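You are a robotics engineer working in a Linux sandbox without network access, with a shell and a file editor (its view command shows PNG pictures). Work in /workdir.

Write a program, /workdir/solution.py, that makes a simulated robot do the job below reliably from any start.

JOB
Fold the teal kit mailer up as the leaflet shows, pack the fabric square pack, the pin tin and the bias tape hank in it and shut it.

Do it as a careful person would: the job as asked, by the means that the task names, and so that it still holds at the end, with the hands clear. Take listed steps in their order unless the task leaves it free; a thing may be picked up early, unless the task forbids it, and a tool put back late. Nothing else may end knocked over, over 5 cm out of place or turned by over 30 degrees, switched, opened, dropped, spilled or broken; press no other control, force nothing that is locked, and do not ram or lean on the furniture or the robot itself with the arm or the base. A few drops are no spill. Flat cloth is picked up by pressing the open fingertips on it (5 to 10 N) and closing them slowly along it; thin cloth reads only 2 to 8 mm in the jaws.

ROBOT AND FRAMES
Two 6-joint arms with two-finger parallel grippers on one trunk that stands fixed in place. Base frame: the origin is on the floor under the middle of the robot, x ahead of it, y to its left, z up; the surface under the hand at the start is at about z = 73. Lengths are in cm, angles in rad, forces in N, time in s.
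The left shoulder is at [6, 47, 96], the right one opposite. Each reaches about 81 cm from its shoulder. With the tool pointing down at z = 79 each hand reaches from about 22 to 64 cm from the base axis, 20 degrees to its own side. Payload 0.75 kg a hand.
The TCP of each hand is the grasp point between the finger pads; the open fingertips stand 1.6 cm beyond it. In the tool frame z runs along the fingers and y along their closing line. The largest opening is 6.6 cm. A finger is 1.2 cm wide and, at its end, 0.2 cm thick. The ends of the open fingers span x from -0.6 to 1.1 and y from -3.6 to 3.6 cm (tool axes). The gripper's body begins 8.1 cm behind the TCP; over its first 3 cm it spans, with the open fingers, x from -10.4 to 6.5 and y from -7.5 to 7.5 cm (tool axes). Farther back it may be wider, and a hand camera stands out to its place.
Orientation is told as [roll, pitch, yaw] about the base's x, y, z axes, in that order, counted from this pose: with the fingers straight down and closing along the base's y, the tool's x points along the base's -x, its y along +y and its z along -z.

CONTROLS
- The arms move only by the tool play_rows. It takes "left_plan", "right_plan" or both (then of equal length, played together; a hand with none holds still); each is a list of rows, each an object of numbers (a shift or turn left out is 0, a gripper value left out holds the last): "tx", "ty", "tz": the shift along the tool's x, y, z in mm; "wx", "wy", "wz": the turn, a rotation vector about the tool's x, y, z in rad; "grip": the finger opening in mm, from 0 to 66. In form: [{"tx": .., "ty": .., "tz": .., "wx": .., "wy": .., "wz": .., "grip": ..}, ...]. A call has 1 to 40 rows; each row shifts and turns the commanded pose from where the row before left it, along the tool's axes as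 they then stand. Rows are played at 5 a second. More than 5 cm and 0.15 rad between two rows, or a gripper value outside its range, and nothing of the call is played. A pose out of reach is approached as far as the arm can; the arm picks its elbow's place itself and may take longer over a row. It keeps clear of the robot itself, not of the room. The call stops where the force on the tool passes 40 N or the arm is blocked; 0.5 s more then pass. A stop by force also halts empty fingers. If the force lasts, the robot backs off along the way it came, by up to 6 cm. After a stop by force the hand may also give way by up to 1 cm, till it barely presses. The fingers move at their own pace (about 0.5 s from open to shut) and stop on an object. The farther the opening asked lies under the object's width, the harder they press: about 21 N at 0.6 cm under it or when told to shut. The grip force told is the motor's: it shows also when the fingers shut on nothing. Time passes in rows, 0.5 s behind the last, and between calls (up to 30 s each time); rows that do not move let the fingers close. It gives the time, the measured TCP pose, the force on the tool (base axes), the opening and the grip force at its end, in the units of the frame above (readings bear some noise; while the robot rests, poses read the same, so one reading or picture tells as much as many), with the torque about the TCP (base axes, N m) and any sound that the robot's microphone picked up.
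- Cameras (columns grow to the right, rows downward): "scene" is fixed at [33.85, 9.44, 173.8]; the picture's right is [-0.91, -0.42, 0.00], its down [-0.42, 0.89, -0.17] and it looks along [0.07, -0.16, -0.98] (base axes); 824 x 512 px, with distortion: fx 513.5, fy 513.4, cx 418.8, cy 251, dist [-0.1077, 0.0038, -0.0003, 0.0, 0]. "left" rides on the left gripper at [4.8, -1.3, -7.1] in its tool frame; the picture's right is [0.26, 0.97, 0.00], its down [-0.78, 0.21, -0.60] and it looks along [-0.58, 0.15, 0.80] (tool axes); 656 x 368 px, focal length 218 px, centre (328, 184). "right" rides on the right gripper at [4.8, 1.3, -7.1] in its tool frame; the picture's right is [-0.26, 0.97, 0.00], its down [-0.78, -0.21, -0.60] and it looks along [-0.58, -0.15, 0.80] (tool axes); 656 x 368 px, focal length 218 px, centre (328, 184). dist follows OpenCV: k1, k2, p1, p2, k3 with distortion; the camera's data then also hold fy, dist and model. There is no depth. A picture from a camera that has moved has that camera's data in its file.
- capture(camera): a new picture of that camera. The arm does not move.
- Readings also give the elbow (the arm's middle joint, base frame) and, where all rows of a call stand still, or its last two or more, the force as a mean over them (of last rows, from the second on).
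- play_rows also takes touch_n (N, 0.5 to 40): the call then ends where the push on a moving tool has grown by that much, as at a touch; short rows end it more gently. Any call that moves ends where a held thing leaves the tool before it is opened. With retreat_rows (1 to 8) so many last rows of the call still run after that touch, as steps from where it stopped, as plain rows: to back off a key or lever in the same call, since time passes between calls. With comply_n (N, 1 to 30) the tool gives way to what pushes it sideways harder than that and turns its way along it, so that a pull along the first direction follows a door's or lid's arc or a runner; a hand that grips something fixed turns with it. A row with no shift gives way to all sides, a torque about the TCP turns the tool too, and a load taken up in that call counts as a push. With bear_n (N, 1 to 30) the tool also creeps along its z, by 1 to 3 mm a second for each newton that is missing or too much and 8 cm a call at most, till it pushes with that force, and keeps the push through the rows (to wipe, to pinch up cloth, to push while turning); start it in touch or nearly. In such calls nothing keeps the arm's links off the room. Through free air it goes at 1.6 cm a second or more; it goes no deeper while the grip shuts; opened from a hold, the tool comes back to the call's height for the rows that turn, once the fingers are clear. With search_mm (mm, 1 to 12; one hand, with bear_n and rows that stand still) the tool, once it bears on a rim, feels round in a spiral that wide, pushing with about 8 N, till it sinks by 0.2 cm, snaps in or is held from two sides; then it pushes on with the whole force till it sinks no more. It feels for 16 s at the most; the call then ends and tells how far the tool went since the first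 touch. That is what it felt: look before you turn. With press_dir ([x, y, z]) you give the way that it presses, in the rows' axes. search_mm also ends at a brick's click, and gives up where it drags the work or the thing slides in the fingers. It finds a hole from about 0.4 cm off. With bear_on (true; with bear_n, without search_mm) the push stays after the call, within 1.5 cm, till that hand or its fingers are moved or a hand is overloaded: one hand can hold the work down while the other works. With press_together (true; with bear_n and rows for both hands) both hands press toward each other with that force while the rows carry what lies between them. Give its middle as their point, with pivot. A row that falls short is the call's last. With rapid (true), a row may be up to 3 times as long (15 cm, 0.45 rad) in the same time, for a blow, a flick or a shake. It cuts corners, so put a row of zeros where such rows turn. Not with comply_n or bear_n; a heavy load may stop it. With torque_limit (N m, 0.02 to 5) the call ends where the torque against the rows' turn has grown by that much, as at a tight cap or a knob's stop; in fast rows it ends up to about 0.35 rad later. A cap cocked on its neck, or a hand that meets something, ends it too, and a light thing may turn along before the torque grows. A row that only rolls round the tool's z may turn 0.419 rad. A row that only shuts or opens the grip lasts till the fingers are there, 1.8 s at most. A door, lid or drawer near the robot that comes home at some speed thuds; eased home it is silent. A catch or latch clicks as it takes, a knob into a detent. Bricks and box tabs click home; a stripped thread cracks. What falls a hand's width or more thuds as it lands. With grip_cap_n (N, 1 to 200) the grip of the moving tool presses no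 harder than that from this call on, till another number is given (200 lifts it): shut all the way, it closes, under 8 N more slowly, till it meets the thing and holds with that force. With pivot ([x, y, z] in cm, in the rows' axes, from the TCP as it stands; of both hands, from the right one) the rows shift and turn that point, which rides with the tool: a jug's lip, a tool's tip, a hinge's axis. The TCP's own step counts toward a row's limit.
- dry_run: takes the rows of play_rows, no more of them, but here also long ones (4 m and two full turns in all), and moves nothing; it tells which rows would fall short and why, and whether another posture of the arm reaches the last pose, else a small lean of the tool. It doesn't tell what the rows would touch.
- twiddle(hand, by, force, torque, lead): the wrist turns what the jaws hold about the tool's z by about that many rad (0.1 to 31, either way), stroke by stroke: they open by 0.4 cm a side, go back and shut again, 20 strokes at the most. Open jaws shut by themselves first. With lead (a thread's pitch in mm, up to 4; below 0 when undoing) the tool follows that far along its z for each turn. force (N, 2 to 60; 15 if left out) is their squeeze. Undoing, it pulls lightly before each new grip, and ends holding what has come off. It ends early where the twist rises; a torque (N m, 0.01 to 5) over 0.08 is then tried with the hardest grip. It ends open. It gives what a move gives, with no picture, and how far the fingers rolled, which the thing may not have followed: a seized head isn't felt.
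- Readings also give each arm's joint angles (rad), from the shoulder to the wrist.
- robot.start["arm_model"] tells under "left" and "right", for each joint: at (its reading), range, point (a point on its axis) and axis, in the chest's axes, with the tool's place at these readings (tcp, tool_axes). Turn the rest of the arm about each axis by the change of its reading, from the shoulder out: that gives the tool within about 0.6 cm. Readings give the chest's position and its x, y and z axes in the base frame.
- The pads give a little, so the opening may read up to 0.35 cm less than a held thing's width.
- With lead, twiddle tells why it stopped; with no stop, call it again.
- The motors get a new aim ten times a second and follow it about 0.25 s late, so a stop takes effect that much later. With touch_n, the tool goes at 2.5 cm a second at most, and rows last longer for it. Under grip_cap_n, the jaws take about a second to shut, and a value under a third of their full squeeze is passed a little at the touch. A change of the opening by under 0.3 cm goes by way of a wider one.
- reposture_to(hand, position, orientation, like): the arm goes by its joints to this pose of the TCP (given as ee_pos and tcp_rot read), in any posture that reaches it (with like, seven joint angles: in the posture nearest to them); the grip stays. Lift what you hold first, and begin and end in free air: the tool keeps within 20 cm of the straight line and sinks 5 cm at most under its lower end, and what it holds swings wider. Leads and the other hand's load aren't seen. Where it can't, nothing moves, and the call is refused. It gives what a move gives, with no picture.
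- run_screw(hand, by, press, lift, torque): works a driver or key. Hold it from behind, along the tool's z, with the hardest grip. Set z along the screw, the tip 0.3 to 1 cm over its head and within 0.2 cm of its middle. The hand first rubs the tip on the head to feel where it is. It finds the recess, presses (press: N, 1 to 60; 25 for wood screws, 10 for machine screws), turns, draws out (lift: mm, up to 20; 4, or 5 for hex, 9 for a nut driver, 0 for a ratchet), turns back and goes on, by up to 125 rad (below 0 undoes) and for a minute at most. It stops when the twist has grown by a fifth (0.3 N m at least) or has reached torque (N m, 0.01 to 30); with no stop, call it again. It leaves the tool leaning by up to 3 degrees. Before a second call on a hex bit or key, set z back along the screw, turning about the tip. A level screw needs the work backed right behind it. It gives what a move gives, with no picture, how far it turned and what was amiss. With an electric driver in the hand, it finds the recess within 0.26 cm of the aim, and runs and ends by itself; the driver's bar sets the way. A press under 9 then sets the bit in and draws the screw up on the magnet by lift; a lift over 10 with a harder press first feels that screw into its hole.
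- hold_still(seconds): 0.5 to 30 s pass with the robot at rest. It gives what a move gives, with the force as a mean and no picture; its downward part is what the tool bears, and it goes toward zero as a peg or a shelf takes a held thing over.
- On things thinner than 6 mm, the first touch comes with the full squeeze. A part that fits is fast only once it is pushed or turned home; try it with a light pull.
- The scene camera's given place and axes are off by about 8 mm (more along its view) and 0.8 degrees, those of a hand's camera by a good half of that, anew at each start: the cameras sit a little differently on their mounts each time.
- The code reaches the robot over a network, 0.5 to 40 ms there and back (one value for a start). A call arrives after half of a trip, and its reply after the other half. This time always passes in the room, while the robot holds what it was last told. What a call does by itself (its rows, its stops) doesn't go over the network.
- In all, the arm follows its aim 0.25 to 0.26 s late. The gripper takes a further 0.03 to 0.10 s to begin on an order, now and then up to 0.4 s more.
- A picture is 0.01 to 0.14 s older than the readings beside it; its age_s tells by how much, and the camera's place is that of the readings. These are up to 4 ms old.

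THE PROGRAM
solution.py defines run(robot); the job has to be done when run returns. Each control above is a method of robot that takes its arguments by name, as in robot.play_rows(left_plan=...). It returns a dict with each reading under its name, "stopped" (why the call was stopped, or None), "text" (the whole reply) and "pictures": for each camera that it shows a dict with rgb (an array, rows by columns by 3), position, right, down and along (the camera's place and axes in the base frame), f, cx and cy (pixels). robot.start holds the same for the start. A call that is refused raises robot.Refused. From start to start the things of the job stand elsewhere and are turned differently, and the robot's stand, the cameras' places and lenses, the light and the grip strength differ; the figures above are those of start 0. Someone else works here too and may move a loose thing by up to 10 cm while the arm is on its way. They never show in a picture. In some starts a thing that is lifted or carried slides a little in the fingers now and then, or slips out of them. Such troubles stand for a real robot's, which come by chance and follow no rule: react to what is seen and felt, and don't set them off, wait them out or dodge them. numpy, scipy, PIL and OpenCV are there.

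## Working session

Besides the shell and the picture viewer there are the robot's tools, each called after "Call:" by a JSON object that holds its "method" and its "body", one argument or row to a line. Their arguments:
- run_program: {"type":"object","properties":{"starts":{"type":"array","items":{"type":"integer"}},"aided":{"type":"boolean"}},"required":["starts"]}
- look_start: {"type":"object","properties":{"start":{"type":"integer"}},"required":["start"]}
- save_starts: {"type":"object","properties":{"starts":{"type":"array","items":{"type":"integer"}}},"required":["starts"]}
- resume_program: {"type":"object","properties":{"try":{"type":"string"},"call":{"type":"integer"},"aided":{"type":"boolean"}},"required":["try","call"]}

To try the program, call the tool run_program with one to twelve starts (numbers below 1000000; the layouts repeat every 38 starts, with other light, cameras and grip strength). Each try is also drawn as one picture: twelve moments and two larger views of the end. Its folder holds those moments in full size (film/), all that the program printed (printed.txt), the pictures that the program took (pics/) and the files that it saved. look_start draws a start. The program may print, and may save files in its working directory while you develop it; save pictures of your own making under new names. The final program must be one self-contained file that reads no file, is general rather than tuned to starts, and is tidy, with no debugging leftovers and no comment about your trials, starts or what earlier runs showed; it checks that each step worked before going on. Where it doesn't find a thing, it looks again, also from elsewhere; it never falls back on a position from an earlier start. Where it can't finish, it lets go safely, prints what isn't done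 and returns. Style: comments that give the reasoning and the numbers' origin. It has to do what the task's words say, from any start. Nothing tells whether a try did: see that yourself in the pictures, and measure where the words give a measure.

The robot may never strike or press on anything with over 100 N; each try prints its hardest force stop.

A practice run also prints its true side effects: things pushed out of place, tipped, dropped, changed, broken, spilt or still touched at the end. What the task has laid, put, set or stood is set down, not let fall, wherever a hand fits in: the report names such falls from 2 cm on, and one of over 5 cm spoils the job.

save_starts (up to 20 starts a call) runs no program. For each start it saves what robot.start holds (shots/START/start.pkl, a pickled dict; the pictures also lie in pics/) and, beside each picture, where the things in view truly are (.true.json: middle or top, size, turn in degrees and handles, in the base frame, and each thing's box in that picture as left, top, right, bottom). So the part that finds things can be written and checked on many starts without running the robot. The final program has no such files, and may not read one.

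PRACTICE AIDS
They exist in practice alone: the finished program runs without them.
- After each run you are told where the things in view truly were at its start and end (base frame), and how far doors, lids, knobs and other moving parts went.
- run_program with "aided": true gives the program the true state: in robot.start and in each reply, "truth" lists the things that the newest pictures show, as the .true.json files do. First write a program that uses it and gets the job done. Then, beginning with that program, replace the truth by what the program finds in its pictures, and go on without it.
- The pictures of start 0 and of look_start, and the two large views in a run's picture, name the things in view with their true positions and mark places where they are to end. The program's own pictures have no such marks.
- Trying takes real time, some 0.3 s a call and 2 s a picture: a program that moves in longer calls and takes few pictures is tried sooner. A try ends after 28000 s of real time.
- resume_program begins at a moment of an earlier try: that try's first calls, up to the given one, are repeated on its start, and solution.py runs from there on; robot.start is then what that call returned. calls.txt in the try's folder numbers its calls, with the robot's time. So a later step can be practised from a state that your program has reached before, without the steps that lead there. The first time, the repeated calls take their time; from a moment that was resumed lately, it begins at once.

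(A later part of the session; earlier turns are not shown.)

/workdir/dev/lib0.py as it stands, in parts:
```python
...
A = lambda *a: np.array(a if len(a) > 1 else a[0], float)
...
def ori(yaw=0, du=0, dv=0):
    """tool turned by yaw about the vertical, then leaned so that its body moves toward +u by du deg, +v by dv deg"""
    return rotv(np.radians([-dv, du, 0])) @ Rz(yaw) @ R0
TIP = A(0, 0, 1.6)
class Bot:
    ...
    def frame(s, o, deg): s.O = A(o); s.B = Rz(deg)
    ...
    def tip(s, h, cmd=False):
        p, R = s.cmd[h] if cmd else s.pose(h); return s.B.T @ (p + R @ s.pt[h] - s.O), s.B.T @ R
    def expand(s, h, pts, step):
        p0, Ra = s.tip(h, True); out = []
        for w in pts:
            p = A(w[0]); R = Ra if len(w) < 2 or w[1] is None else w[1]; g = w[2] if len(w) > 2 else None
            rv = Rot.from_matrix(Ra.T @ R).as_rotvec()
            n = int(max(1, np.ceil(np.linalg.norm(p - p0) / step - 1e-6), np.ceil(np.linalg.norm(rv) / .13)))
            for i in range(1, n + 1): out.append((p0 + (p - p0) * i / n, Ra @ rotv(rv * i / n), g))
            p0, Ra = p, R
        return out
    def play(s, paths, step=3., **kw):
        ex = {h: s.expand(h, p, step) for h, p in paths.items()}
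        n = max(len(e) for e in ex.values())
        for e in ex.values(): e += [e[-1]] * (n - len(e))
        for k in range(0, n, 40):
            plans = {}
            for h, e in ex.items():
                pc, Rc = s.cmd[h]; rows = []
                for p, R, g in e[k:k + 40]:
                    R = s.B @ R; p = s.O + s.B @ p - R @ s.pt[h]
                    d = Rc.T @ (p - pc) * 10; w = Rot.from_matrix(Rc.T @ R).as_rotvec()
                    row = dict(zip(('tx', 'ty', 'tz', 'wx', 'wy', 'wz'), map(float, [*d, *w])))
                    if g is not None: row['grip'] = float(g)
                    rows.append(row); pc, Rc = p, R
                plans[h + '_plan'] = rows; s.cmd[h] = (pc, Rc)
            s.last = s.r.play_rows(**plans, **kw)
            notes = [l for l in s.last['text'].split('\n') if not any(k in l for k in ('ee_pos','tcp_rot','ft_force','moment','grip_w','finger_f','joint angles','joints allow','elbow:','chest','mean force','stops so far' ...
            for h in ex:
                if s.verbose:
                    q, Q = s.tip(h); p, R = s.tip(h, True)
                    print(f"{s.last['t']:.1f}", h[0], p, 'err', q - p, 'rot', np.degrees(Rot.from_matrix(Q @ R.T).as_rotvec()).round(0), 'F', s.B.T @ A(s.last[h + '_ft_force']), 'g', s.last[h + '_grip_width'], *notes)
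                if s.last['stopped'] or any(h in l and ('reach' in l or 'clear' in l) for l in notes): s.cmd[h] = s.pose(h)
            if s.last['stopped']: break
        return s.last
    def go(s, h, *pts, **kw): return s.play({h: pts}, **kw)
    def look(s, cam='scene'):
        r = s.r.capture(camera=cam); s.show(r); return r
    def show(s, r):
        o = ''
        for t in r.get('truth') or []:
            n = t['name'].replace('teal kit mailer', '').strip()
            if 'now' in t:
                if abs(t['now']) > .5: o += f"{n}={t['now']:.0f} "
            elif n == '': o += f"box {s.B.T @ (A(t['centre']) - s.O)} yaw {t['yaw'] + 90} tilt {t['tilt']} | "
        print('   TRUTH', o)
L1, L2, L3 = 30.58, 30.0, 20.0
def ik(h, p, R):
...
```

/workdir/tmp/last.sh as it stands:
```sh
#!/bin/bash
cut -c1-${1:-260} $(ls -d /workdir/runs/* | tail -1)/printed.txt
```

View /workdir/tmp/a.png

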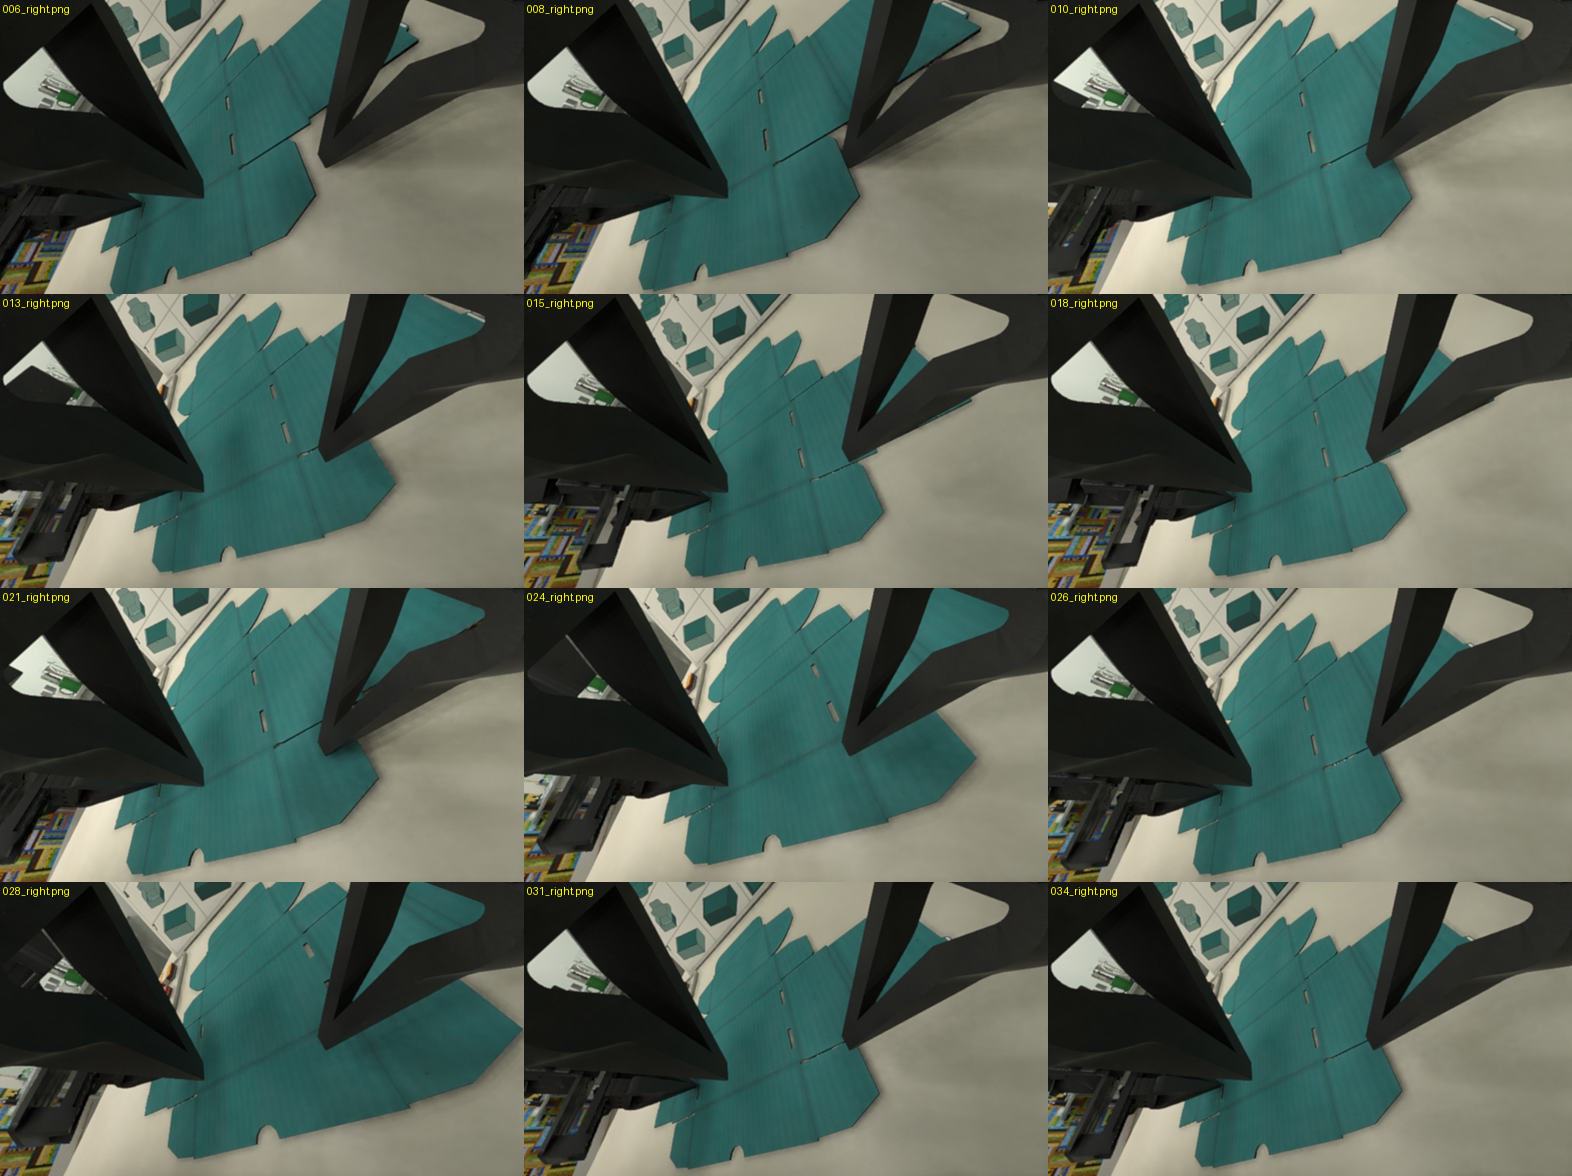

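```bash
cd /workdir; cat > dev/e1.py <<'E'
def arcv(r, a0, a1, n, u, R, h=-9.3, s=-1):
    return [([u, h + s * r * np.cos(np.radians(a)), .15 + r * np.sin(np.radians(a))], R(a) if callable(R) else R) for a in np.linspace(a0, a1, n)]
def run(robot):
    b = Bot(robot); b.frame([33.5, -4.7, 73], 3)
    b.pt['right'] = A(0, -3.4, 1.6)
    RL = ori(-90, 0, 20); RR = ori(0, 0, -45)
    U = -8.6
    b.play({'left': [([-8.3, 4, 12], RL, 0)], 'right': [([U, -15.3, 10], RR, 66)]})
    b.play({'left': [([-8.3, 4, 2], RL, 0)], 'right': [([U, -15.3, 2], RR, 66)]})
    b.go('left', ([-8.3, 4, -.8],), step=.7)
    b.go('right', ([U, -15.3, -.1],), step=.7); b.look('right')
    b.go('right', ([U, -13.1, -.1],), step=.3); b.look('right')
    H = -9.0
    b.go('right', *arcv(4.1, 3, 30, 6, U, RR, H), step=1); b.look('right')
    b.go('right', *arcv(4.1, 35, 60, 6, U, RR, H), step=1); b.look('right')
    b.go('right', ([U, -16, 6],), step=1); b.look('right')
    robot.hold_still(seconds=5); b.look('right')
    b.go('right', ([U, -16.5, .6],), step=1); b.go('right', ([U, H - 3.5, .6],), step=.5); b.look('right')
    b.go('right', *arcv(3.5, 10, 90, 9, U, RR, H), step=1); b.look('right')
    b.go('right', ([U, -16, 4],), step=1); b.look('right')
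    b.go('right', *arcv(3.5, 30, 130, 9, U, RR, H), step=1); b.look('right')
    b.go('right', ([U, -16, 4],), step=1); b.look('right')
    robot.hold_still(seconds=25); b.look('right')
E
cat dev/lib0.py dev/e1.py > solution.py
```

```text
(no output)
```

Call:
{"method": "run_program", "body": {
  "starts": [16],
  "aided": true
}}

```text
start 16: the program ran to its end; ended at 60 s after 28 calls; force stops 1, the hardest at 40 N; side effects: none; picture: runs/014_start16/film.png
truly, at the start (base frame, cm): teal kit mailer middle [33.5, -4.7, 73.1], turned -87.0 degrees; fabric square pack middle [61.9, 16.8, 74.2], turned 91.0 degrees; teal kit mailer inside top [33.9, -4.6, 73.3], turned -87.0 degrees; pin tin middle [54.1, 17.6, 74.2], turned 82.0 degrees; bias tape hank middle [46.6, 17.3, 74.2], turned 90.0 degrees; teal kit mailer right outer wall middle [34.2, -17.1, 73.1], turned to -0.0 degrees (shut 90.0, open 0.0); teal kit mailer right wall top middle [34.4, -20.6, 73.1], turned to 0.0 degrees (shut 90.0, open 0.0); teal kit mailer right front ear middle [25.5, -16.6, 73.1], turned to -0.0 degrees (shut 90.0, open 0.0); teal kit mailer right back ear middle [42.8, -15.7, 73.1], turned to 0.0 degrees (shut 90.0, open 0.0); teal kit mailer front wall middle [24.7, -5.1, 73.1], turned to 0.0 degrees (shut 90.0, open 0.0); teal kit mailer back wall middle [42.3, -4.2, 73.1], turned to -0.0 degrees (shut 90.0, open 0.0); teal kit mailer left inner wall middle [32.4, 14.7, 73.1], turned to 0.0 degrees (shut 90.0, open 0.0); teal kit mailer left wall top middle [32.6, 11.3, 73.1], turned to 0.0 degrees (shut 90.0, open 0.0); teal kit mailer right inner wall middle [34.6, -24.1, 73.1], turned to 0.0 degrees (shut 90.0, open 0.0); teal kit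 mailer left outer wall middle [32.8, 7.8, 73.1], turned to -0.0 degrees (shut 90.0, open 0.0); teal kit mailer left front ear middle [24.2, 6.3, 73.1], turned to -0.0 degrees (shut 90.0, open 0.0)
truly, at the end (base frame, cm): teal kit mailer middle [33.5, -4.0, 73.2], turned -89.0 degrees; fabric square pack middle [61.9, 16.8, 74.2], turned 91.0 degrees; teal kit mailer inside top [33.9, -4.0, 73.3], turned -89.0 degrees; pin tin middle [54.1, 17.6, 74.2], turned 82.0 degrees; bias tape hank middle [46.6, 17.3, 74.2], turned 90.0 degrees; teal kit mailer front wall middle [24.8, -4.2, 73.2], turned to -0.0 degrees (shut 90.0, open 0.0); teal kit mailer left front ear middle [24.6, 7.3, 73.2], turned to 0.0 degrees (shut 90.0, open 0.0); teal kit mailer right front ear middle [25.2, -15.7, 73.2], turned to -0.0 degrees (shut 90.0, open 0.0); teal kit mailer right wall top middle [33.9, -20.0, 73.2], turned to -0.0 degrees (shut 90.0, open 0.0); teal kit mailer left outer wall middle [33.2, 8.5, 73.2], turned to 0.0 degrees (shut 90.0, open 0.0); teal kit mailer right outer wall middle [33.9, -16.5, 73.2], turned to 0.0 degrees (shut 90.0, open 0.0); teal kit mailer right inner wall middle [34.0, -23.4, 73.2], turned to -0.0 degrees (shut 90.0, open 0.0); teal kit mailer left wall top middle [33.1, 12.0, 73.2], turned to -0.0 degrees (shut 90.0, open 0.0); teal kit mailer left inner wall middle [33.0, 15.4, 73.2], turned to -0.0 degrees (shut 90.0, open 0.0); teal kit mailer back wall middle [42.4, -3.7, 73.2], turned to -0.0 degrees (shut 90.0, open 0.0); teal kit mailer left back ear middle [41.9, 7.7, 73.2], turned to 0.0 degrees (shut 90.0, open 0.0)
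truly, parts that move: teal kit mailer right outer wall turns from 90 (shut) to 0 (open) degrees: -0 at the start, -0 to -0 on the way, 0 at the end; teal kit mailer right wall top turns from 90 (shut) to 0 (open) degrees: 0 at the start, 0 to 0 on the way, -0 at the end; teal kit mailer right front ear turns from 90 (shut) to 0 (open) degrees: -0 at the start, -0 to 0.1 on the way, -0 at the end; teal kit mailer right back ear turns from 90 (shut) to 0 (open) degrees: 0 at the start, 0 to 0 on the way, 0 at the end; teal kit mailer front wall turns from 90 (shut) to 0 (open) degrees: 0 at the start, 0 to 0 on the way, -0 at the end; teal kit mailer back wall turns from 90 (shut) to 0 (open) degrees: -0 at the start, -0 to -0 on the way, -0 at the end; teal kit mailer left inner wall turns from 90 (shut) to 0 (open) degrees: 0 at the start, 0 to 0 on the way, -0 at the end; teal kit mailer left wall top turns from 90 (shut) to 0 (open) degrees: 0 at the start, 0 to 0 on the way, -0 at the end
3.0 l [-8.3  4.  12. ] err [0.32 0.54 0.06] rot [1. 0. 1.] F [-2.89  9.76  2.3 ] g 0.01
3.0 r [ -8.6 -15.3  10. ] err [0.44 0.51 0.39] rot [ 1. -1. -0.] F [1.94 0.7  4.1 ] g 6.62
4.3 l [-8.3  4.   2. ] err [ 0.51 -0.2   0.42] rot [-0. -0.  0.] F [ 0.43 -1.32  3.5 ] g 0.01
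4.3 r [ -8.6 -15.3   2. ] err [0.41 0.48 0.42] rot [ 0. -1.  0.] F [-0.45  0.92  4.9 ] g 6.62
5.3 l [-8.3  4.  -0.8] err [ 0.51 -0.19  2.64] rot [-0. -0.  0.] F [ 0.14 -1.11  3.5 ] g 0.01 left hand out of reach, approached as far as the arm can: row 2 (row 2: the arm would meet the robot's body; short by 0.7 cm and 0.0 rad)
6.4 r [ -8.6 -15.3  -0.1] err [0.12 0.23 0.4 ] rot [ 0. -0. -0.] F [-2.77 -5.16 10.5 ] g 6.61
   TRUTH box [0.  0.  0.1] yaw 3.0 tilt 0 | 
8.7 r [ -8.6 -13.1  -0.1] err [ 0.65 -1.18  0.43] rot [ 0. -0. -2.] F [1.77 1.21 0.4 ] g 6.62 stopped in row 8 (right hand): the force on the tool passed its limit at 40 N (the readings are from after the stop); the commanded pose is now the measured one
   TRUTH box [0.  0.  0.1] yaw 3.0 tilt 0 | 
10.7 r [ -8.6  -12.55   2.2 ] err [-0.27 -0.57 -0.58] rot [-0.  1.  0.] F [-1.3  -1.83 -6.2 ] g 6.62
   TRUTH box [-0.08  0.4   0.2 ] yaw 2.0 tilt 0 | 
12.5 r [ -8.6  -11.05   3.7 ] err [-0.36 -0.66 -0.62] rot [-0.  1. -0.] F [-1.   -1.85 -6.2 ] g 6.62
   TRUTH box [-0.08  0.4   0.2 ] yaw 2.0 tilt 0 | 
14.2 r [ -8.6 -16.    6. ] err [-0.12  0.09 -0.15] rot [0. 0. 0.] F [ 3.93  4.3  -6.1 ] g 6.62
   TRUTH box [-0.08  0.4   0.2 ] yaw 2.0 tilt 0 | 
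   TRUTH box [-0.08  0.4   0.2 ] yaw 2.0 tilt 0 | 
21.6 r [ -8.6 -16.5   0.6] err [-0.35  0.06 -0.02] rot [-0.  0.  0.] F [-5.78 -1.4   5.5 ] g 6.62
23.7 r [ -8.6 -12.5   0.6] err [ 0.03 -0.38 -0.02] rot [ 0. -0. -0.] F [-4.59 -5.47  6.3 ] g 6.58
   TRUTH box [0.14 0.79 0.2 ] yaw 2.0 tilt 0 | 
26.1 r [-8.6  -9.    3.65] err [-0.27 -0.54 -0.58] rot [-0.  1. -0.] F [-1.37 -3.23 -3.5 ] g 6.58
   TRUTH box [0.04 0.7  0.2 ] yaw 1.0 tilt 0 | 
28.3 r [ -8.6 -16.    4. ] err [-0.06  0.05 -0.31] rot [-0.  1. -0.] F [ 5.58  3.21 -5.7 ] g 6.58
   TRUTH box [0.04 0.7  0.2 ] yaw 1.0 tilt 0 | 
31.4 r [-8.6  -6.75  2.83] err [-0.01 -0.54 -0.09] rot [-0.  0.  0.] F [-4.2  -5.59  4.6 ] g 6.58
   TRUTH box [0.04 0.7  0.2 ] yaw 1.0 tilt 0 | 
34.0 r [ -8.6 -16.    4. ] err [ 0.05  0.06 -0.32] rot [-0.  1. -0.] F [ 4.82  4.15 -6.9 ] g 6.58
   TRUTH box [0.04 0.7  0.2 ] yaw 1.0 tilt 0 | 
   TRUTH box [0.04 0.7  0.2 ] yaw 1.0 tilt 0 |
```

```bash
cd /workdir; cat > dev/e1.py <<'E'
def arcv(r, a0, a1, n, u, R, h=-9.3, s=-1):
    return [([u, h + s * r * np.cos(np.radians(a)), .15 + r * np.sin(np.radians(a))], R(a) if callable(R) else R) for a in np.linspace(a0, a1, n)]
def run(robot):
    b = Bot(robot); b.frame([33.5, -4.7, 73], 3)
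    b.pt['right'] = A(0, -3.3, 1.6)
    RL = ori(90, 0, 20); RR = ori(0, 0, -12)
    U = 8.0
    b.play({'left': [([8, 7.5, 12], RL, 0)], 'right': [([U, -15.3, 10], RR, 66)]})
    b.play({'left': [([8, 7.5, 2], RL, 0)], 'right': [([U, -15.3, 2], RR, 66)]})
    b.go('left', ([8, 7.5, -1.2],), step=.7)
    b.go('right', ([U, -15.3, -.4],), step=.7); b.look('right')
    b.go('right', *[([U, -15.3, -.4], RR, g) for g in (60, 54, 48, 42, 36, 30)]); b.look('right')
    H = -9.0
    b.pt['right'] = A(0, -1.5, 1.6)
    r = H - b.tip('right', True)[0][1]; print(r)
    b.go('right', *arcv(r, 3, 30, 6, U, RR, H), step=1); b.look('right')
    b.go('right', *arcv(r, 35, 60, 6, U, RR, H), step=1); b.look('right')
    b.go('right', ([U, -16, 6],), step=1); b.look('right')
    robot.hold_still(seconds=5); b.look('right')
    b.go('right', ([U, -16.5, .6], ori(0, 0, -40), 0), step=1); b.pt['right'] = TIP; RR = ori(0, 0, -40); b.go('right', ([U, -16.5, .6],), ([U, H - 3.5, .6],), step=.5); b.look('right')
    b.go('right', *arcv(3.5, 10, 90, 9, U, RR, H), step=1); b.look('right')
    b.go('right', ([U, -16, 4],), step=1); b.look('right')
    b.go('right', *arcv(3.5, 30, 130, 9, U, RR, H), step=1); b.look('right')
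    b.go('right', ([U, -16, 4],), step=1); b.look('right')
    robot.hold_still(seconds=25); b.look('right')
E
cat dev/lib0.py dev/e1.py > solution.py
```

```text
(no output)
```

Call:
{"method": "run_program", "body": {
  "starts": [16],
  "aided": true
}}

```text
start 16: the program ran to its end; ended at 61 s after 28 calls; force stops 0; side effects: kit box back is still touched; picture: runs/015_start16/film.png
truly, at the start (base frame, cm): teal kit mailer middle [33.5, -4.7, 73.1], turned -87.0 degrees; fabric square pack middle [61.9, 16.8, 74.2], turned 91.0 degrees; teal kit mailer inside top [33.9, -4.6, 73.3], turned -87.0 degrees; pin tin middle [54.1, 17.6, 74.2], turned 82.0 degrees; bias tape hank middle [46.6, 17.3, 74.2], turned 90.0 degrees; teal kit mailer right outer wall middle [34.2, -17.1, 73.1], turned to -0.0 degrees (shut 90.0, open 0.0); teal kit mailer right wall top middle [34.4, -20.6, 73.1], turned to 0.0 degrees (shut 90.0, open 0.0); teal kit mailer right front ear middle [25.5, -16.6, 73.1], turned to -0.0 degrees (shut 90.0, open 0.0); teal kit mailer right back ear middle [42.8, -15.7, 73.1], turned to 0.0 degrees (shut 90.0, open 0.0); teal kit mailer front wall middle [24.7, -5.1, 73.1], turned to 0.0 degrees (shut 90.0, open 0.0); teal kit mailer back wall middle [42.3, -4.2, 73.1], turned to -0.0 degrees (shut 90.0, open 0.0); teal kit mailer left inner wall middle [32.4, 14.7, 73.1], turned to 0.0 degrees (shut 90.0, open 0.0); teal kit mailer left wall top middle [32.6, 11.3, 73.1], turned to 0.0 degrees (shut 90.0, open 0.0); teal kit mailer right inner wall middle [34.6, -24.1, 73.1], turned to 0.0 degrees (shut 90.0, open 0.0); teal kit mailer left outer wall middle [32.8, 7.8, 73.1], turned to -0.0 degrees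 (shut 90.0, open 0.0); teal kit mailer left front ear middle [24.2, 6.3, 73.1], turned to -0.0 degrees (shut 90.0, open 0.0)
truly, at the end (base frame, cm): teal kit mailer middle [33.9, -5.1, 73.2], turned -87.0 degrees; fabric square pack middle [61.9, 16.8, 74.2], turned 91.0 degrees; teal kit mailer inside top [34.3, -5.1, 73.3], turned -87.0 degrees; pin tin middle [54.1, 17.6, 74.2], turned 82.0 degrees; bias tape hank middle [46.6, 17.3, 74.2], turned 90.0 degrees; teal kit mailer left back ear middle [41.9, 6.8, 73.2], turned to 0.1 degrees (shut 90.0, open 0.0); teal kit mailer right back ear middle [43.1, -16.1, 73.2], turned to 1.3 degrees (shut 90.0, open 0.0); teal kit mailer back wall middle [42.7, -4.6, 73.1], turned to 0.0 degrees (shut 90.0, open 0.0); teal kit mailer right wall top middle [34.7, -21.1, 73.2], turned to 0.0 degrees (shut 90.0, open 0.0); teal kit mailer right inner wall middle [34.9, -24.5, 73.2], turned to 0.0 degrees (shut 90.0, open 0.0); teal kit mailer left lid wing middle [50.7, 6.4, 73.2], turned to 0.2 degrees (shut 90.0, open 0.0); teal kit mailer right outer wall middle [34.5, -17.6, 73.2], turned to -0.0 degrees (shut 90.0, open 0.0); teal kit mailer left outer wall middle [33.2, 7.4, 73.2], turned to 0.0 degrees (shut 90.0, open 0.0); teal kit mailer left wall top middle [33.0, 10.9, 73.2], turned to -0.0 degrees (shut 90.0, open 0.0); teal kit mailer lid middle [51.3, -4.2, 73.1], turned to 0.0 degrees (shut 90.0, open 0.0); teal kit mailer right lid wing middle [51.9, -14.7, 73.2], turned to 0.0 degrees (shut 90.0, open 0.0)
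truly, parts that move: teal kit mailer right outer wall turns from 90 (shut) to 0 (open) degrees: -0 at the start, -0 to -0 on the way, -0 at the end; teal kit mailer right wall top turns from 90 (shut) to 0 (open) degrees: 0 at the start, 0 to 0 on the way, 0 at the end; teal kit mailer right front ear turns from 90 (shut) to 0 (open) degrees: -0 at the start, -0 to -0 on the way, -0 at the end; teal kit mailer right back ear turns from 90 (shut) to 0 (open) degrees: 0 at the start, 0 to 1.3 on the way, 1.3 at the end; teal kit mailer front wall turns from 90 (shut) to 0 (open) degrees: 0 at the start, 0 to 0 on the way, 0 at the end; teal kit mailer back wall turns from 90 (shut) to 0 (open) degrees: -0 at the start, -0 to 0.1 on the way, 0 at the end; teal kit mailer left inner wall turns from 90 (shut) to 0 (open) degrees: 0 at the start, 0 to 0 on the way, -0 at the end; teal kit mailer left wall top turns from 90 (shut) to 0 (open) degrees: 0 at the start, 0 to 0 on the way, -0 at the end
3.2 l [ 8.   7.5 12. ] err [-0.04  0.33  0.11] rot [ 0.  0. -0.] F [-7.09  9.88  1.9 ] g 0.01
3.2 r [  8.  -15.3  10. ] err [0.25 0.49 0.47] rot [ 0. -0. -0.] F [0.22 0.39 4.9 ] g 6.62
4.5 l [8.  7.5 2. ] err [ 0.38 -0.26  0.43] rot [-0. -0.  0.] F [ 0.84 -1.15  3.3 ] g 0.01
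4.5 r [  8.  -15.3   2. ] err [0.38 0.6  0.57] rot [ 0. -0. -0.] F [1.81 2.01 3.9 ] g 6.62
6.0 l [ 8.   7.5 -1.2] err [ 0.44 -0.46  1.73] rot [-1. -0.  0.] F [-6.91  9.47 16.9 ] g 0.01
7.4 r [  8.  -15.3  -0.4] err [0.33 0.57 0.62] rot [ 1. -0. -0.] F [1.86 1.1  3.7 ] g 6.62
   TRUTH box [ 0.18 -0.31  0.2 ] yaw 3.0 tilt 0 | 
9.8 r [  8.  -15.3  -0.4] err [ 0.64 -0.83  0.14] rot [-0.  0. -1.] F [ 0.92 -5.36  2.  ] g 3.12
   TRUTH box [ 0.28 -0.32  0.2 ] yaw 3.0 tilt 0 | 
4.539334318679149
11.6 r [  8.   -12.93   2.42] err [-0.44 -0.25 -0.99] rot [-0.  1.  0.] F [-0.89 -1.66 -6.  ] g 3.03
   TRUTH box [ 0.18 -0.31  0.2 ] yaw 3.0 tilt 0 | right back ear=1 
13.3 r [  8.   -11.27   4.08] err [-0.36 -0.28 -0.88] rot [-0.  1.  0.] F [-1.16 -3.04 -4.2 ] g 3.03
   TRUTH box [ 0.28 -0.32  0.2 ] yaw 3.0 tilt 0 | right back ear=1 
15.1 r [  8. -16.   6.] err [-0.06  0.37 -0.58] rot [0. 1. 0.] F [ 9.03  6.04 -4.9 ] g 3.03
   TRUTH box [ 0.28 -0.32  0.2 ] yaw 3.0 tilt 0 | right back ear=1 
   TRUTH box [ 0.28 -0.32  0.2 ] yaw 3.0 tilt 0 | right back ear=1 
22.4 r [  8.  -16.5   0.6] err [0.39 0.72 0.63] rot [ 1. -1.  0.] F [2.58 1.37 2.5 ] g 0.0
25.2 r [  8.  -12.5   0.6] err [0.04 0.08 0.34] rot [ 1. -0.  0.] F [-7.19 -3.53  4.9 ] g 0.0
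   TRUTH box [ 0.28 -0.32  0.2 ] yaw 3.0 tilt 0 | right back ear=1 
27.5 r [ 8.   -9.    3.65] err [-0.44 -0.16 -0.68] rot [ 0.  1. -0.] F [-1.02 -2.25 -5.4 ] g 0.0
   TRUTH box [ 0.28 -0.32  0.2 ] yaw 3.0 tilt 0 | right back ear=1 
29.7 r [  8. -16.   4.] err [-0.12  0.58 -0.44] rot [ 1.  1. -0.] F [ 7.46  2.91 -6.3 ] g 0.0
   TRUTH box [ 0.28 -0.32  0.2 ] yaw 3.0 tilt 0 | right back ear=1 
32.9 r [ 8.   -6.75  2.83] err [-0.01 -0.1   0.3 ] rot [ 1. -0.  0.] F [-7.72 -6.    5.1 ] g 0.0
   TRUTH box [ 0.28 -0.32  0.2 ] yaw 3.0 tilt 0 | right back ear=1 
35.5 r [  8. -16.   4.] err [ 0.05  0.7  -0.47] rot [ 1.  1. -0.] F [ 6.88  3.34 -6.3 ] g 0.0
   TRUTH box [ 0.28 -0.42  0.2 ] yaw 3.0 tilt 0 | right back ear=1 
   TRUTH box [ 0.38 -0.42  0.2 ] yaw 3.0 tilt 0 | right back ear=1
```

```bash
cd /workdir; python3 tmp/mont.py - - 2 1.2 0 4
```

```text
/workdir/runs/015_start16 4
```

View /workdir/tmp/a.png

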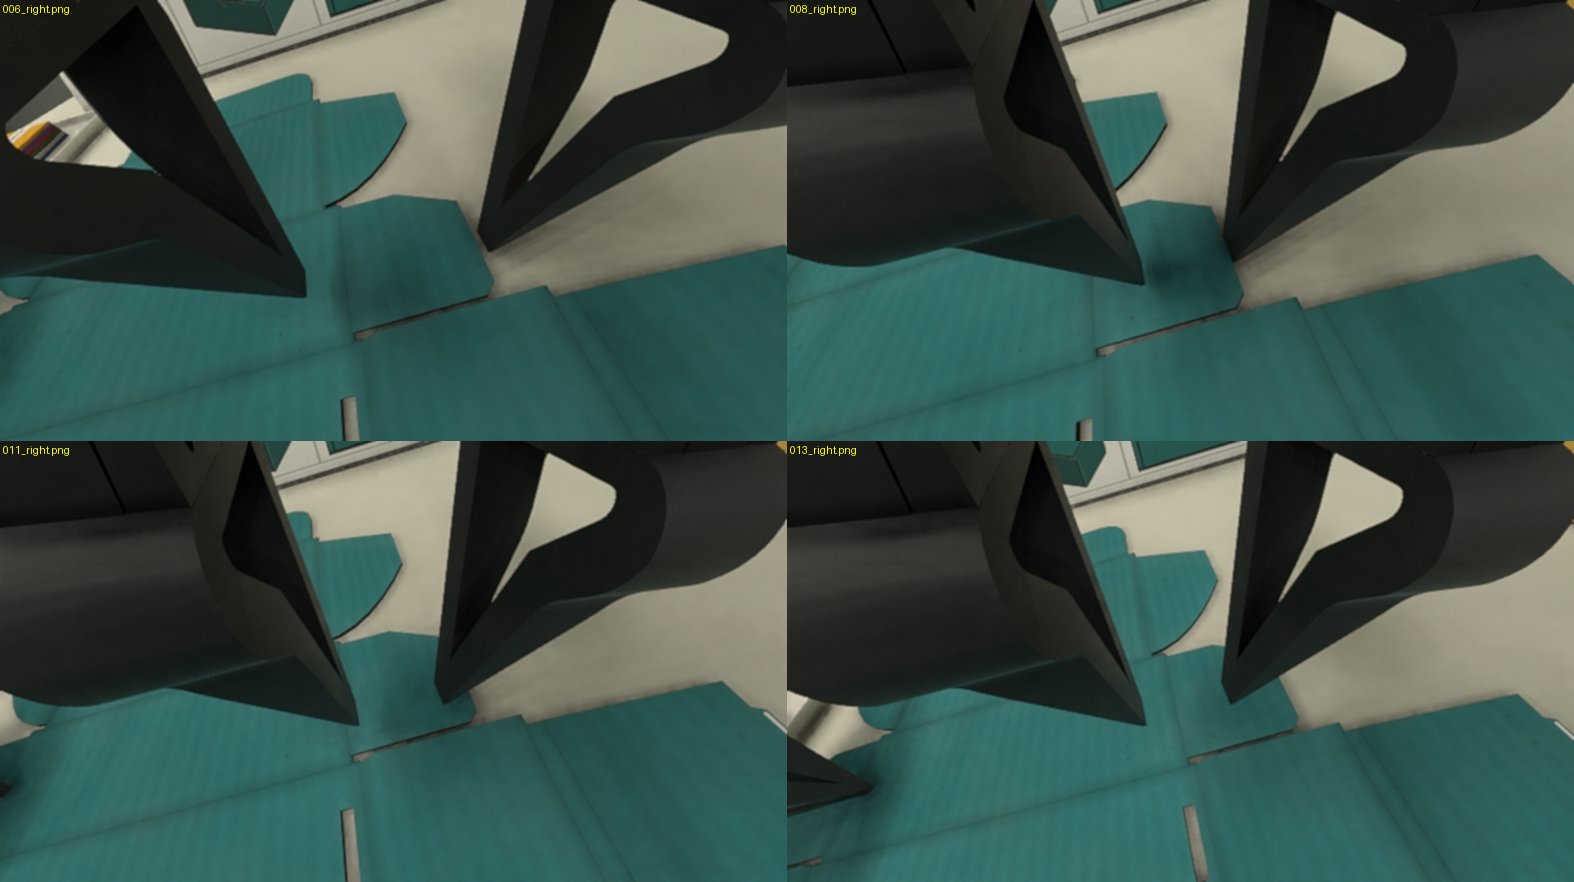

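```bash
cd /workdir; python3 - <<'E'
import re
s=open('dev/lib0.py').read()
s=s.replace("'g', s.last[h + '_grip_width'], *notes)","'g', s.last[h + '_grip_width'], *notes, s.tr(s.last))")
s=s.replace("""    def show(s, r):
        o = ''""","""    def show(s, r): print('   TRUTH', s.tr(r))
    def tr(s, r):
        o = ''""")
s=s.replace("        print('   TRUTH', o)\n","        return o\n")
s=s.replace("""o += f"box {s.B.T @ (A(t['centre']) - s.O)} yaw {t['yaw'] + 90} tilt {t['tilt']} | \"""","""o += f"|B {(s.B.T @ (A(t['centre']) - s.O)).round(1)} {t['yaw'] + 90:.0f} {t['tilt']}| \"""")
s=s.replace("""o += f"{n}={t['now']:.0f} \"""","""o += ''.join(w[0] for w in n.split()).upper() + f"={t['now']:.0f} \"""")
open('dev/lib0.py','w').write(s)
E
cat > dev/e1.py <<'E'
def run(robot):
    b = Bot(robot); b.frame([33.5, -4.7, 73], 3)
    RL = ori(90, 0, 20); U = 8.0
    b.play({'left': [([8, 7.5, 12], RL, 0)], 'right': [([U, -15.3, 10], ori(0, 0, -12), 66)]})
    b.go('left', ([8, 7.5, 2],)); b.go('left', ([8, 7.5, -1.2],), step=.7)
    for lean, z, g in ((12, -.8, 40), (30, -.6, 44)):
        print('-----', lean)
        RR = ori(0, 0, -lean); b.pt['right'] = A(0, -3.3, 1.6)
        b.go('right', ([U, -15.3, 4], RR, 66)); b.go('right', ([U, -15.3, 1.5],))
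        b.go('right', ([U, -15.3, z],), step=.7); b.look('right')
        b.go('right', *[([U, -15.3, z], RR, x) for x in np.linspace(60, g, 4)]); b.look('right')
        b.pt['right'] = A(0, -g / 20, 1.6); p = b.tip('right', True)[0]
        for dz in (.6, 1., 1.4, 1.8, 2.2, 2.6, 3., 3.5, 4):
            h = max(0, dz - 1.2)
            b.go('right', (p + [0, 5.1 - np.sqrt(26 - h * h), dz],), step=.3)
            if dz in (1.8, 3): b.look('right')
E
cat dev/lib0.py dev/e1.py > solution.py
```

```text
(no output)
```

Call:
{"method": "run_program", "body": {
  "starts": [16],
  "aided": true
}}

```text
start 16: the program ran to its end; ended at 33 s after 37 calls; force stops 0; side effects: kit box back is still touched; picture: runs/016_start16/film.png
truly, at the start (base frame, cm): teal kit mailer middle [33.5, -4.7, 73.1], turned -87.0 degrees; fabric square pack middle [61.9, 16.8, 74.2], turned 91.0 degrees; teal kit mailer inside top [33.9, -4.6, 73.3], turned -87.0 degrees; pin tin middle [54.1, 17.6, 74.2], turned 82.0 degrees; bias tape hank middle [46.6, 17.3, 74.2], turned 90.0 degrees; teal kit mailer right outer wall middle [34.2, -17.1, 73.1], turned to -0.0 degrees (shut 90.0, open 0.0); teal kit mailer right wall top middle [34.4, -20.6, 73.1], turned to 0.0 degrees (shut 90.0, open 0.0); teal kit mailer right front ear middle [25.5, -16.6, 73.1], turned to -0.0 degrees (shut 90.0, open 0.0); teal kit mailer right back ear middle [42.8, -15.7, 73.1], turned to 0.0 degrees (shut 90.0, open 0.0); teal kit mailer front wall middle [24.7, -5.1, 73.1], turned to 0.0 degrees (shut 90.0, open 0.0); teal kit mailer back wall middle [42.3, -4.2, 73.1], turned to -0.0 degrees (shut 90.0, open 0.0); teal kit mailer left inner wall middle [32.4, 14.7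, 73.1], turned to 0.0 degrees (shut 90.0, open 0.0); teal kit mailer left wall top middle [32.6, 11.3, 73.1], turned to 0.0 degrees (shut 90.0, open 0.0); teal kit mailer right inner wall middle [34.6, -24.1, 73.1], turned to 0.0 degrees (shut 90.0, open 0.0); teal kit mailer left outer wall middle [32.8, 7.8, 73.1], turned to -0.0 degrees (shut 90.0, open 0.0); teal kit mailer left front ear middle [24.2, 6.3, 73.1], turned to -0.0 degrees (shut 90.0, open 0.0)
truly, at the end (base frame, cm): teal kit mailer middle [34.0, -5.3, 73.2], turned -87.0 degrees; fabric square pack middle [61.9, 16.8, 74.2], turned 91.0 degrees; teal kit mailer inside top [34.4, -5.2, 73.3], turned -87.0 degrees; pin tin middle [54.1, 17.6, 74.2], turned 82.0 degrees; bias tape hank middle [46.6, 17.3, 74.2], turned 90.0 degrees; teal kit mailer left back ear middle [42.0, 6.7, 73.2], turned to 0.1 degrees (shut 90.0, open 0.0); teal kit mailer right back ear middle [43.3, -16.2, 73.2], turned to 0.8 degrees (shut 90.0, open 0.0); teal kit mailer back wall middle [42.8, -4.7, 73.1], turned to 0.0 degrees (shut 90.0, open 0.0); teal kit mailer right outer wall middle [34.7, -17.7, 73.2], turned to 0.0 degrees (shut 90.0, open 0.0); teal kit mailer left lid wing middle [50.8, 6.3, 73.2], turned to 0.2 degrees (shut 90.0, open 0.0); teal kit mailer right wall top middle [34.9, -21.2, 73.2], turned to -0.0 degrees (shut 90.0, open 0.0); teal kit mailer left outer wall middle [33.3, 7.2, 73.2], turned to 0.1 degrees (shut 90.0, open 0.0); teal kit mailer right inner wall middle [35.1, -24.6, 73.2], turned to -0.0 degrees (shut 90.0, open 0.0); teal kit mailer left wall top middle [33.1, 10.7, 73.2], turned to -0.0 degrees (shut 90.0, open 0.0); teal kit mailer right lid wing middle [52.0, -14.7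, 73.2], turned to 0.0 degrees (shut 90.0, open 0.0); teal kit mailer lid middle [51.4, -4.2, 73.1], turned to 0.0 degrees (shut 90.0, open 0.0)
truly, parts that move: teal kit mailer right outer wall turns from 90 (shut) to 0 (open) degrees: -0 at the start, -0 to -0 on the way, 0 at the end; teal kit mailer right wall top turns from 90 (shut) to 0 (open) degrees: 0 at the start, 0 to 0 on the way, -0 at the end; teal kit mailer right front ear turns from 90 (shut) to 0 (open) degrees: -0 at the start, -0 to -0 on the way, -0 at the end; teal kit mailer right back ear turns from 90 (shut) to 0 (open) degrees: 0 at the start, 0 to 2 on the way, 0.8 at the end; teal kit mailer front wall turns from 90 (shut) to 0 (open) degrees: 0 at the start, 0 to 0 on the way, 0 at the end; teal kit mailer back wall turns from 90 (shut) to 0 (open) degrees: -0 at the start, -0 to 0.1 on the way, 0 at the end; teal kit mailer left inner wall turns from 90 (shut) to 0 (open) degrees: 0 at the start, 0 to 0 on the way, -0 at the end; teal kit mailer left wall top turns from 90 (shut) to 0 (open) degrees: 0 at the start, 0 to 0 on the way, -0 at the end
45 -6.  ] g 3.98 |B [ 0.4 -0.5  0.2] 3 0| RBE=1 
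16.6 r [  8.   -13.83   2.07] err [-0.31 -0.26 -0.91] rot [-0.  1. -0.] F [-0.46 -1.18 -6.9 ] g 3.98 |B [ 0.4 -0.5  0.2] 3 0| RBE=1 
17.5 r [  8.   -13.7    2.47] err [-0.32 -0.22 -0.81] rot [-0.  1.  0.] F [ 1.79 -0.29 -5.9 ] g 3.98 |B [ 0.4 -0.5  0.2] 3 0| RBE=1 
   TRUTH |B [ 0.4 -0.5  0.2] 3 0| RBE=1 
18.5 r [  8.   -13.48   2.97] err [-0.4  -0.4  -0.85] rot [-0.  1. -0.] F [ 0.15 -0.91 -6.2 ] g 3.98 |B [ 0.4 -0.5  0.2] 3 0| RBE=1 
19.4 r [  8.   -13.19   3.47] err [-0.48 -0.4  -0.93] rot [-0.  1. -0.] F [-0.98 -1.55 -7.1 ] g 3.98 |B [ 0.4 -0.5  0.2] 3 0| RBE=1 
----- 30
20.6 r [  8.  -15.3   4. ] err [-0.08  0.34 -0.49] rot [0. 1. 0.] F [ 9.36  4.82 -5.  ] g 6.56 |B [ 0.4 -0.5  0.2] 3 0| RBE=1 
21.3 r [  8.  -15.3   1.5] err [0.23 0.61 0.53] rot [ 1. -1.  0.] F [0.85 0.86 3.2 ] g 6.56 |B [ 0.4 -0.5  0.2] 3 0| RBE=1 
22.4 r [  8.  -15.3  -0.6] err [0.03 0.45 0.82] rot [ 1. -0. -0.] F [-8.08 -5.08 12.5 ] g 6.56 |B [ 0.4 -0.5  0.2] 3 0| RBE=1 
   TRUTH |B [ 0.4 -0.5  0.2] 3 0| RBE=1 
24.0 r [  8.  -15.3  -0.6] err [ 0.39 -0.22  0.29] rot [ 0. -0. -1.] F [-5.08 -5.24  4.6 ] g 4.46 |B [ 0.5 -0.5  0.2] 3 0| RBE=1 
   TRUTH |B [ 0.5 -0.5  0.2] 3 0| RBE=1 
25.2 r [  8.   -14.35   0.55] err [ 0.28 -0.24 -0.3 ] rot [ 0.  0. -1.] F [ 3.54 -1.19 -4.2 ] g 4.45 |B [ 0.5 -0.5  0.2] 3 0| RBE=1 
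26.1 r [  8.   -14.35   0.95] err [ 0.08 -0.26 -0.51] rot [ 0.  1. -0.] F [ 4.7  -0.15 -6.3 ] g 4.45 |B [ 0.5 -0.5  0.2] 3 0| RBE=1 
27.0 r [  8.   -14.34   1.35] err [-0.06  0.03 -0.58] rot [ 0.  1. -0.] F [ 5.4   1.82 -6.5 ] g 4.44 |B [ 0.5 -0.5  0.2] 3 0| RBE=1 
28.0 r [  8.   -14.31   1.75] err [-0.03  0.03 -0.55] rot [ 0.  1. -0.] F [ 5.91  1.99 -5.4 ] g 4.44 |B [ 0.5 -0.5  0.2] 3 0| RBE=1 
   TRUTH |B [ 0.5 -0.5  0.2] 3 0| RBE=1 
28.9 r [  8.   -14.25   2.15] err [-0.11  0.01 -0.63] rot [ 0.  1. -0.] F [ 3.1  -0.06 -6.5 ] g 4.44 |B [ 0.5 -0.5  0.2] 3 0| RBE=1 
29.9 r [  8.   -14.15   2.55] err [-0.08 -0.01 -0.55] rot [ 0.  1. -0.] F [ 4.74  0.65 -6.4 ] g 4.44 |B [ 0.5 -0.5  0.2] 3 0| RBE=1 
30.8 r [  8.   -14.02   2.95] err [-0.19 -0.1  -0.79] rot [ 0.  1. -0.] F [ 2.53  0.57 -5.2 ] g 4.44 |B [ 0.5 -0.5  0.2] 3 0| RBE=1 
   TRUTH |B [ 0.5 -0.5  0.2] 3 0| RBE=1 
31.8 r [  8.   -13.8    3.45] err [-0.23 -0.25 -0.84] rot [ 0.  1. -0.] F [ 1.62  0.42 -5.3 ] g 4.44 |B [ 0.5 -0.5  0.2] 3 0| RBE=1 
32.7 r [  8.   -13.51   3.95] err [-0.41 -0.26 -0.85] rot [-0.  1. -0.] F [-0.55 -0.97 -6.1 ] g 4.44 |B [ 0.5 -0.6  0.2] 3 0| RBE=1
```

```bash
cd /workdir; tmp/last.sh 170 | head -22; python3 tmp/mont.py - - 2 1.2
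```

```text
3.2 l [ 8.   7.5 12. ] err [0.08 0.4  0.12] rot [ 0.  0. -0.] F [-6.88 10.17  1.9 ] g 0.01 |B [0.  0.  0.1] 3 0| 
3.2 r [  8.  -15.3  10. ] err [0.28 0.45 0.38] rot [ 1. -0. -0.] F [-1.27 -1.24  4.3 ] g 6.62 |B [0.  0.  0.1] 3 0| 
4.6 l [8.  7.5 2. ] err [ 0.42 -0.18  0.37] rot [-0. -0.  0.] F [-0.94  1.15  3.3 ] g 0.01 |B [0.  0.  0.1] 3 0| 
6.1 l [ 8.   7.5 -1.2] err [ 0.64 -0.57  1.76] rot [-1. -0.  0.] F [-7.52  9.31 16.1 ] g 0.01 |B [ 0.3 -0.4  0.2] 3 0| 
----- 12
7.2 r [  8.  -15.3   4. ] err [-0.07 -0.05  0.03] rot [0. 0. 0.] F [-7.26 -6.73  2.6 ] g 6.62 |B [ 0.3 -0.4  0.2] 3 0| 
8.0 r [  8.  -15.3   1.5] err [0.05 0.06 0.15] rot [ 0.  0. -0.] F [-4.87 -3.05  2.2 ] g 6.62 |B [ 0.3 -0.4  0.2] 3 0| 
9.3 r [  8.  -15.3  -0.8] err [0.09 0.08 0.87] rot [ 0.  0. -0.] F [-5.42 -4.02 13.1 ] g 6.62 |B [ 0.3 -0.4  0.2] 3 0| 
   TRUTH |B [ 0.3 -0.4  0.2] 3 0| 
10.7 r [  8.  -15.3  -0.8] err [ 0.5  -0.6   0.61] rot [ 0. -0. -1.] F [-5.45 -6.62  9.2 ] g 4.01 |B [ 0.4 -0.5  0.2] 4 0| 
   TRUTH |B [ 0.4 -0.5  0.2] 4 0| 
11.8 r [  8.   -14.03   0.07] err [ 0.39 -0.63  0.02] rot [ 0.  0. -1.] F [-4.64 -6.37  2.5 ] g 4.01 |B [ 0.4 -0.5  0.2] 3 0| 
12.8 r [  8.   -14.03   0.47] err [ 0.28 -0.67 -0.37] rot [ 0.  1. -1.] F [ 4.38 -0.43 -2.6 ] g 4.01 |B [ 0.4 -0.5  0.2] 3 0| 
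13.7 r [  8.   -14.02   0.87] err [ 0.24 -0.67 -0.67] rot [-0.  1. -1.] F [ 9.38  1.31 -5.7 ] g 4.02 |B [ 0.4 -0.5  0.2] 3 0| RBE=1 
14.7 r [  8.   -13.99   1.27] err [ 0.14 -0.69 -0.89] rot [-0.  1. -1.] F [ 5.74  0.7  -5.6 ] g 4.02 |B [ 0.4 -0.5  0.2] 3 0| RBE=2 
   TRUTH |B [ 0.4 -0.5  0.2] 3 0| RBE=2 
15.6 r [  8.   -13.93   1.67] err [-0.38 -0.24 -0.98] rot [-0.  1.  0.] F [-0.98 -1.45 -6.  ] g 3.98 |B [ 0.4 -0.5  0.2] 3 0| RBE=1 
16.6 r [  8.   -13.83   2.07] err [-0.31 -0.26 -0.91] rot [-0.  1. -0.] F [-0.46 -1.18 -6.9 ] g 3.98 |B [ 0.4 -0.5  0.2] 3 0| RBE=1 
17.5 r [  8.   -13.7    2.47] err [-0.32 -0.22 -0.81] rot [-0.  1.  0.] F [ 1.79 -0.29 -5.9 ] g 3.98 |B [ 0.4 -0.5  0.2] 3 0| RBE=1 
   TRUTH |B [ 0.4 -0.5  0.2] 3 0| RBE=1 
18.5 r [  8.   -13.48   2.97] err [-0.4  -0.4  -0.85] rot [-0.  1. -0.] F [ 0.15 -0.91 -6.2 ] g 3.98 |B [ 0.4 -0.5  0.2] 3 0| RBE=1 
19.4 r [  8.   -13.19   3.47] err [-0.48 -0.4  -0.93] rot [-0.  1. -0.] F [-0.98 -1.55 -7.1 ] g 3.98 |B [ 0.4 -0.5  0.2] 3 0| RBE=1 
/workdir/runs/016_start16 8
```

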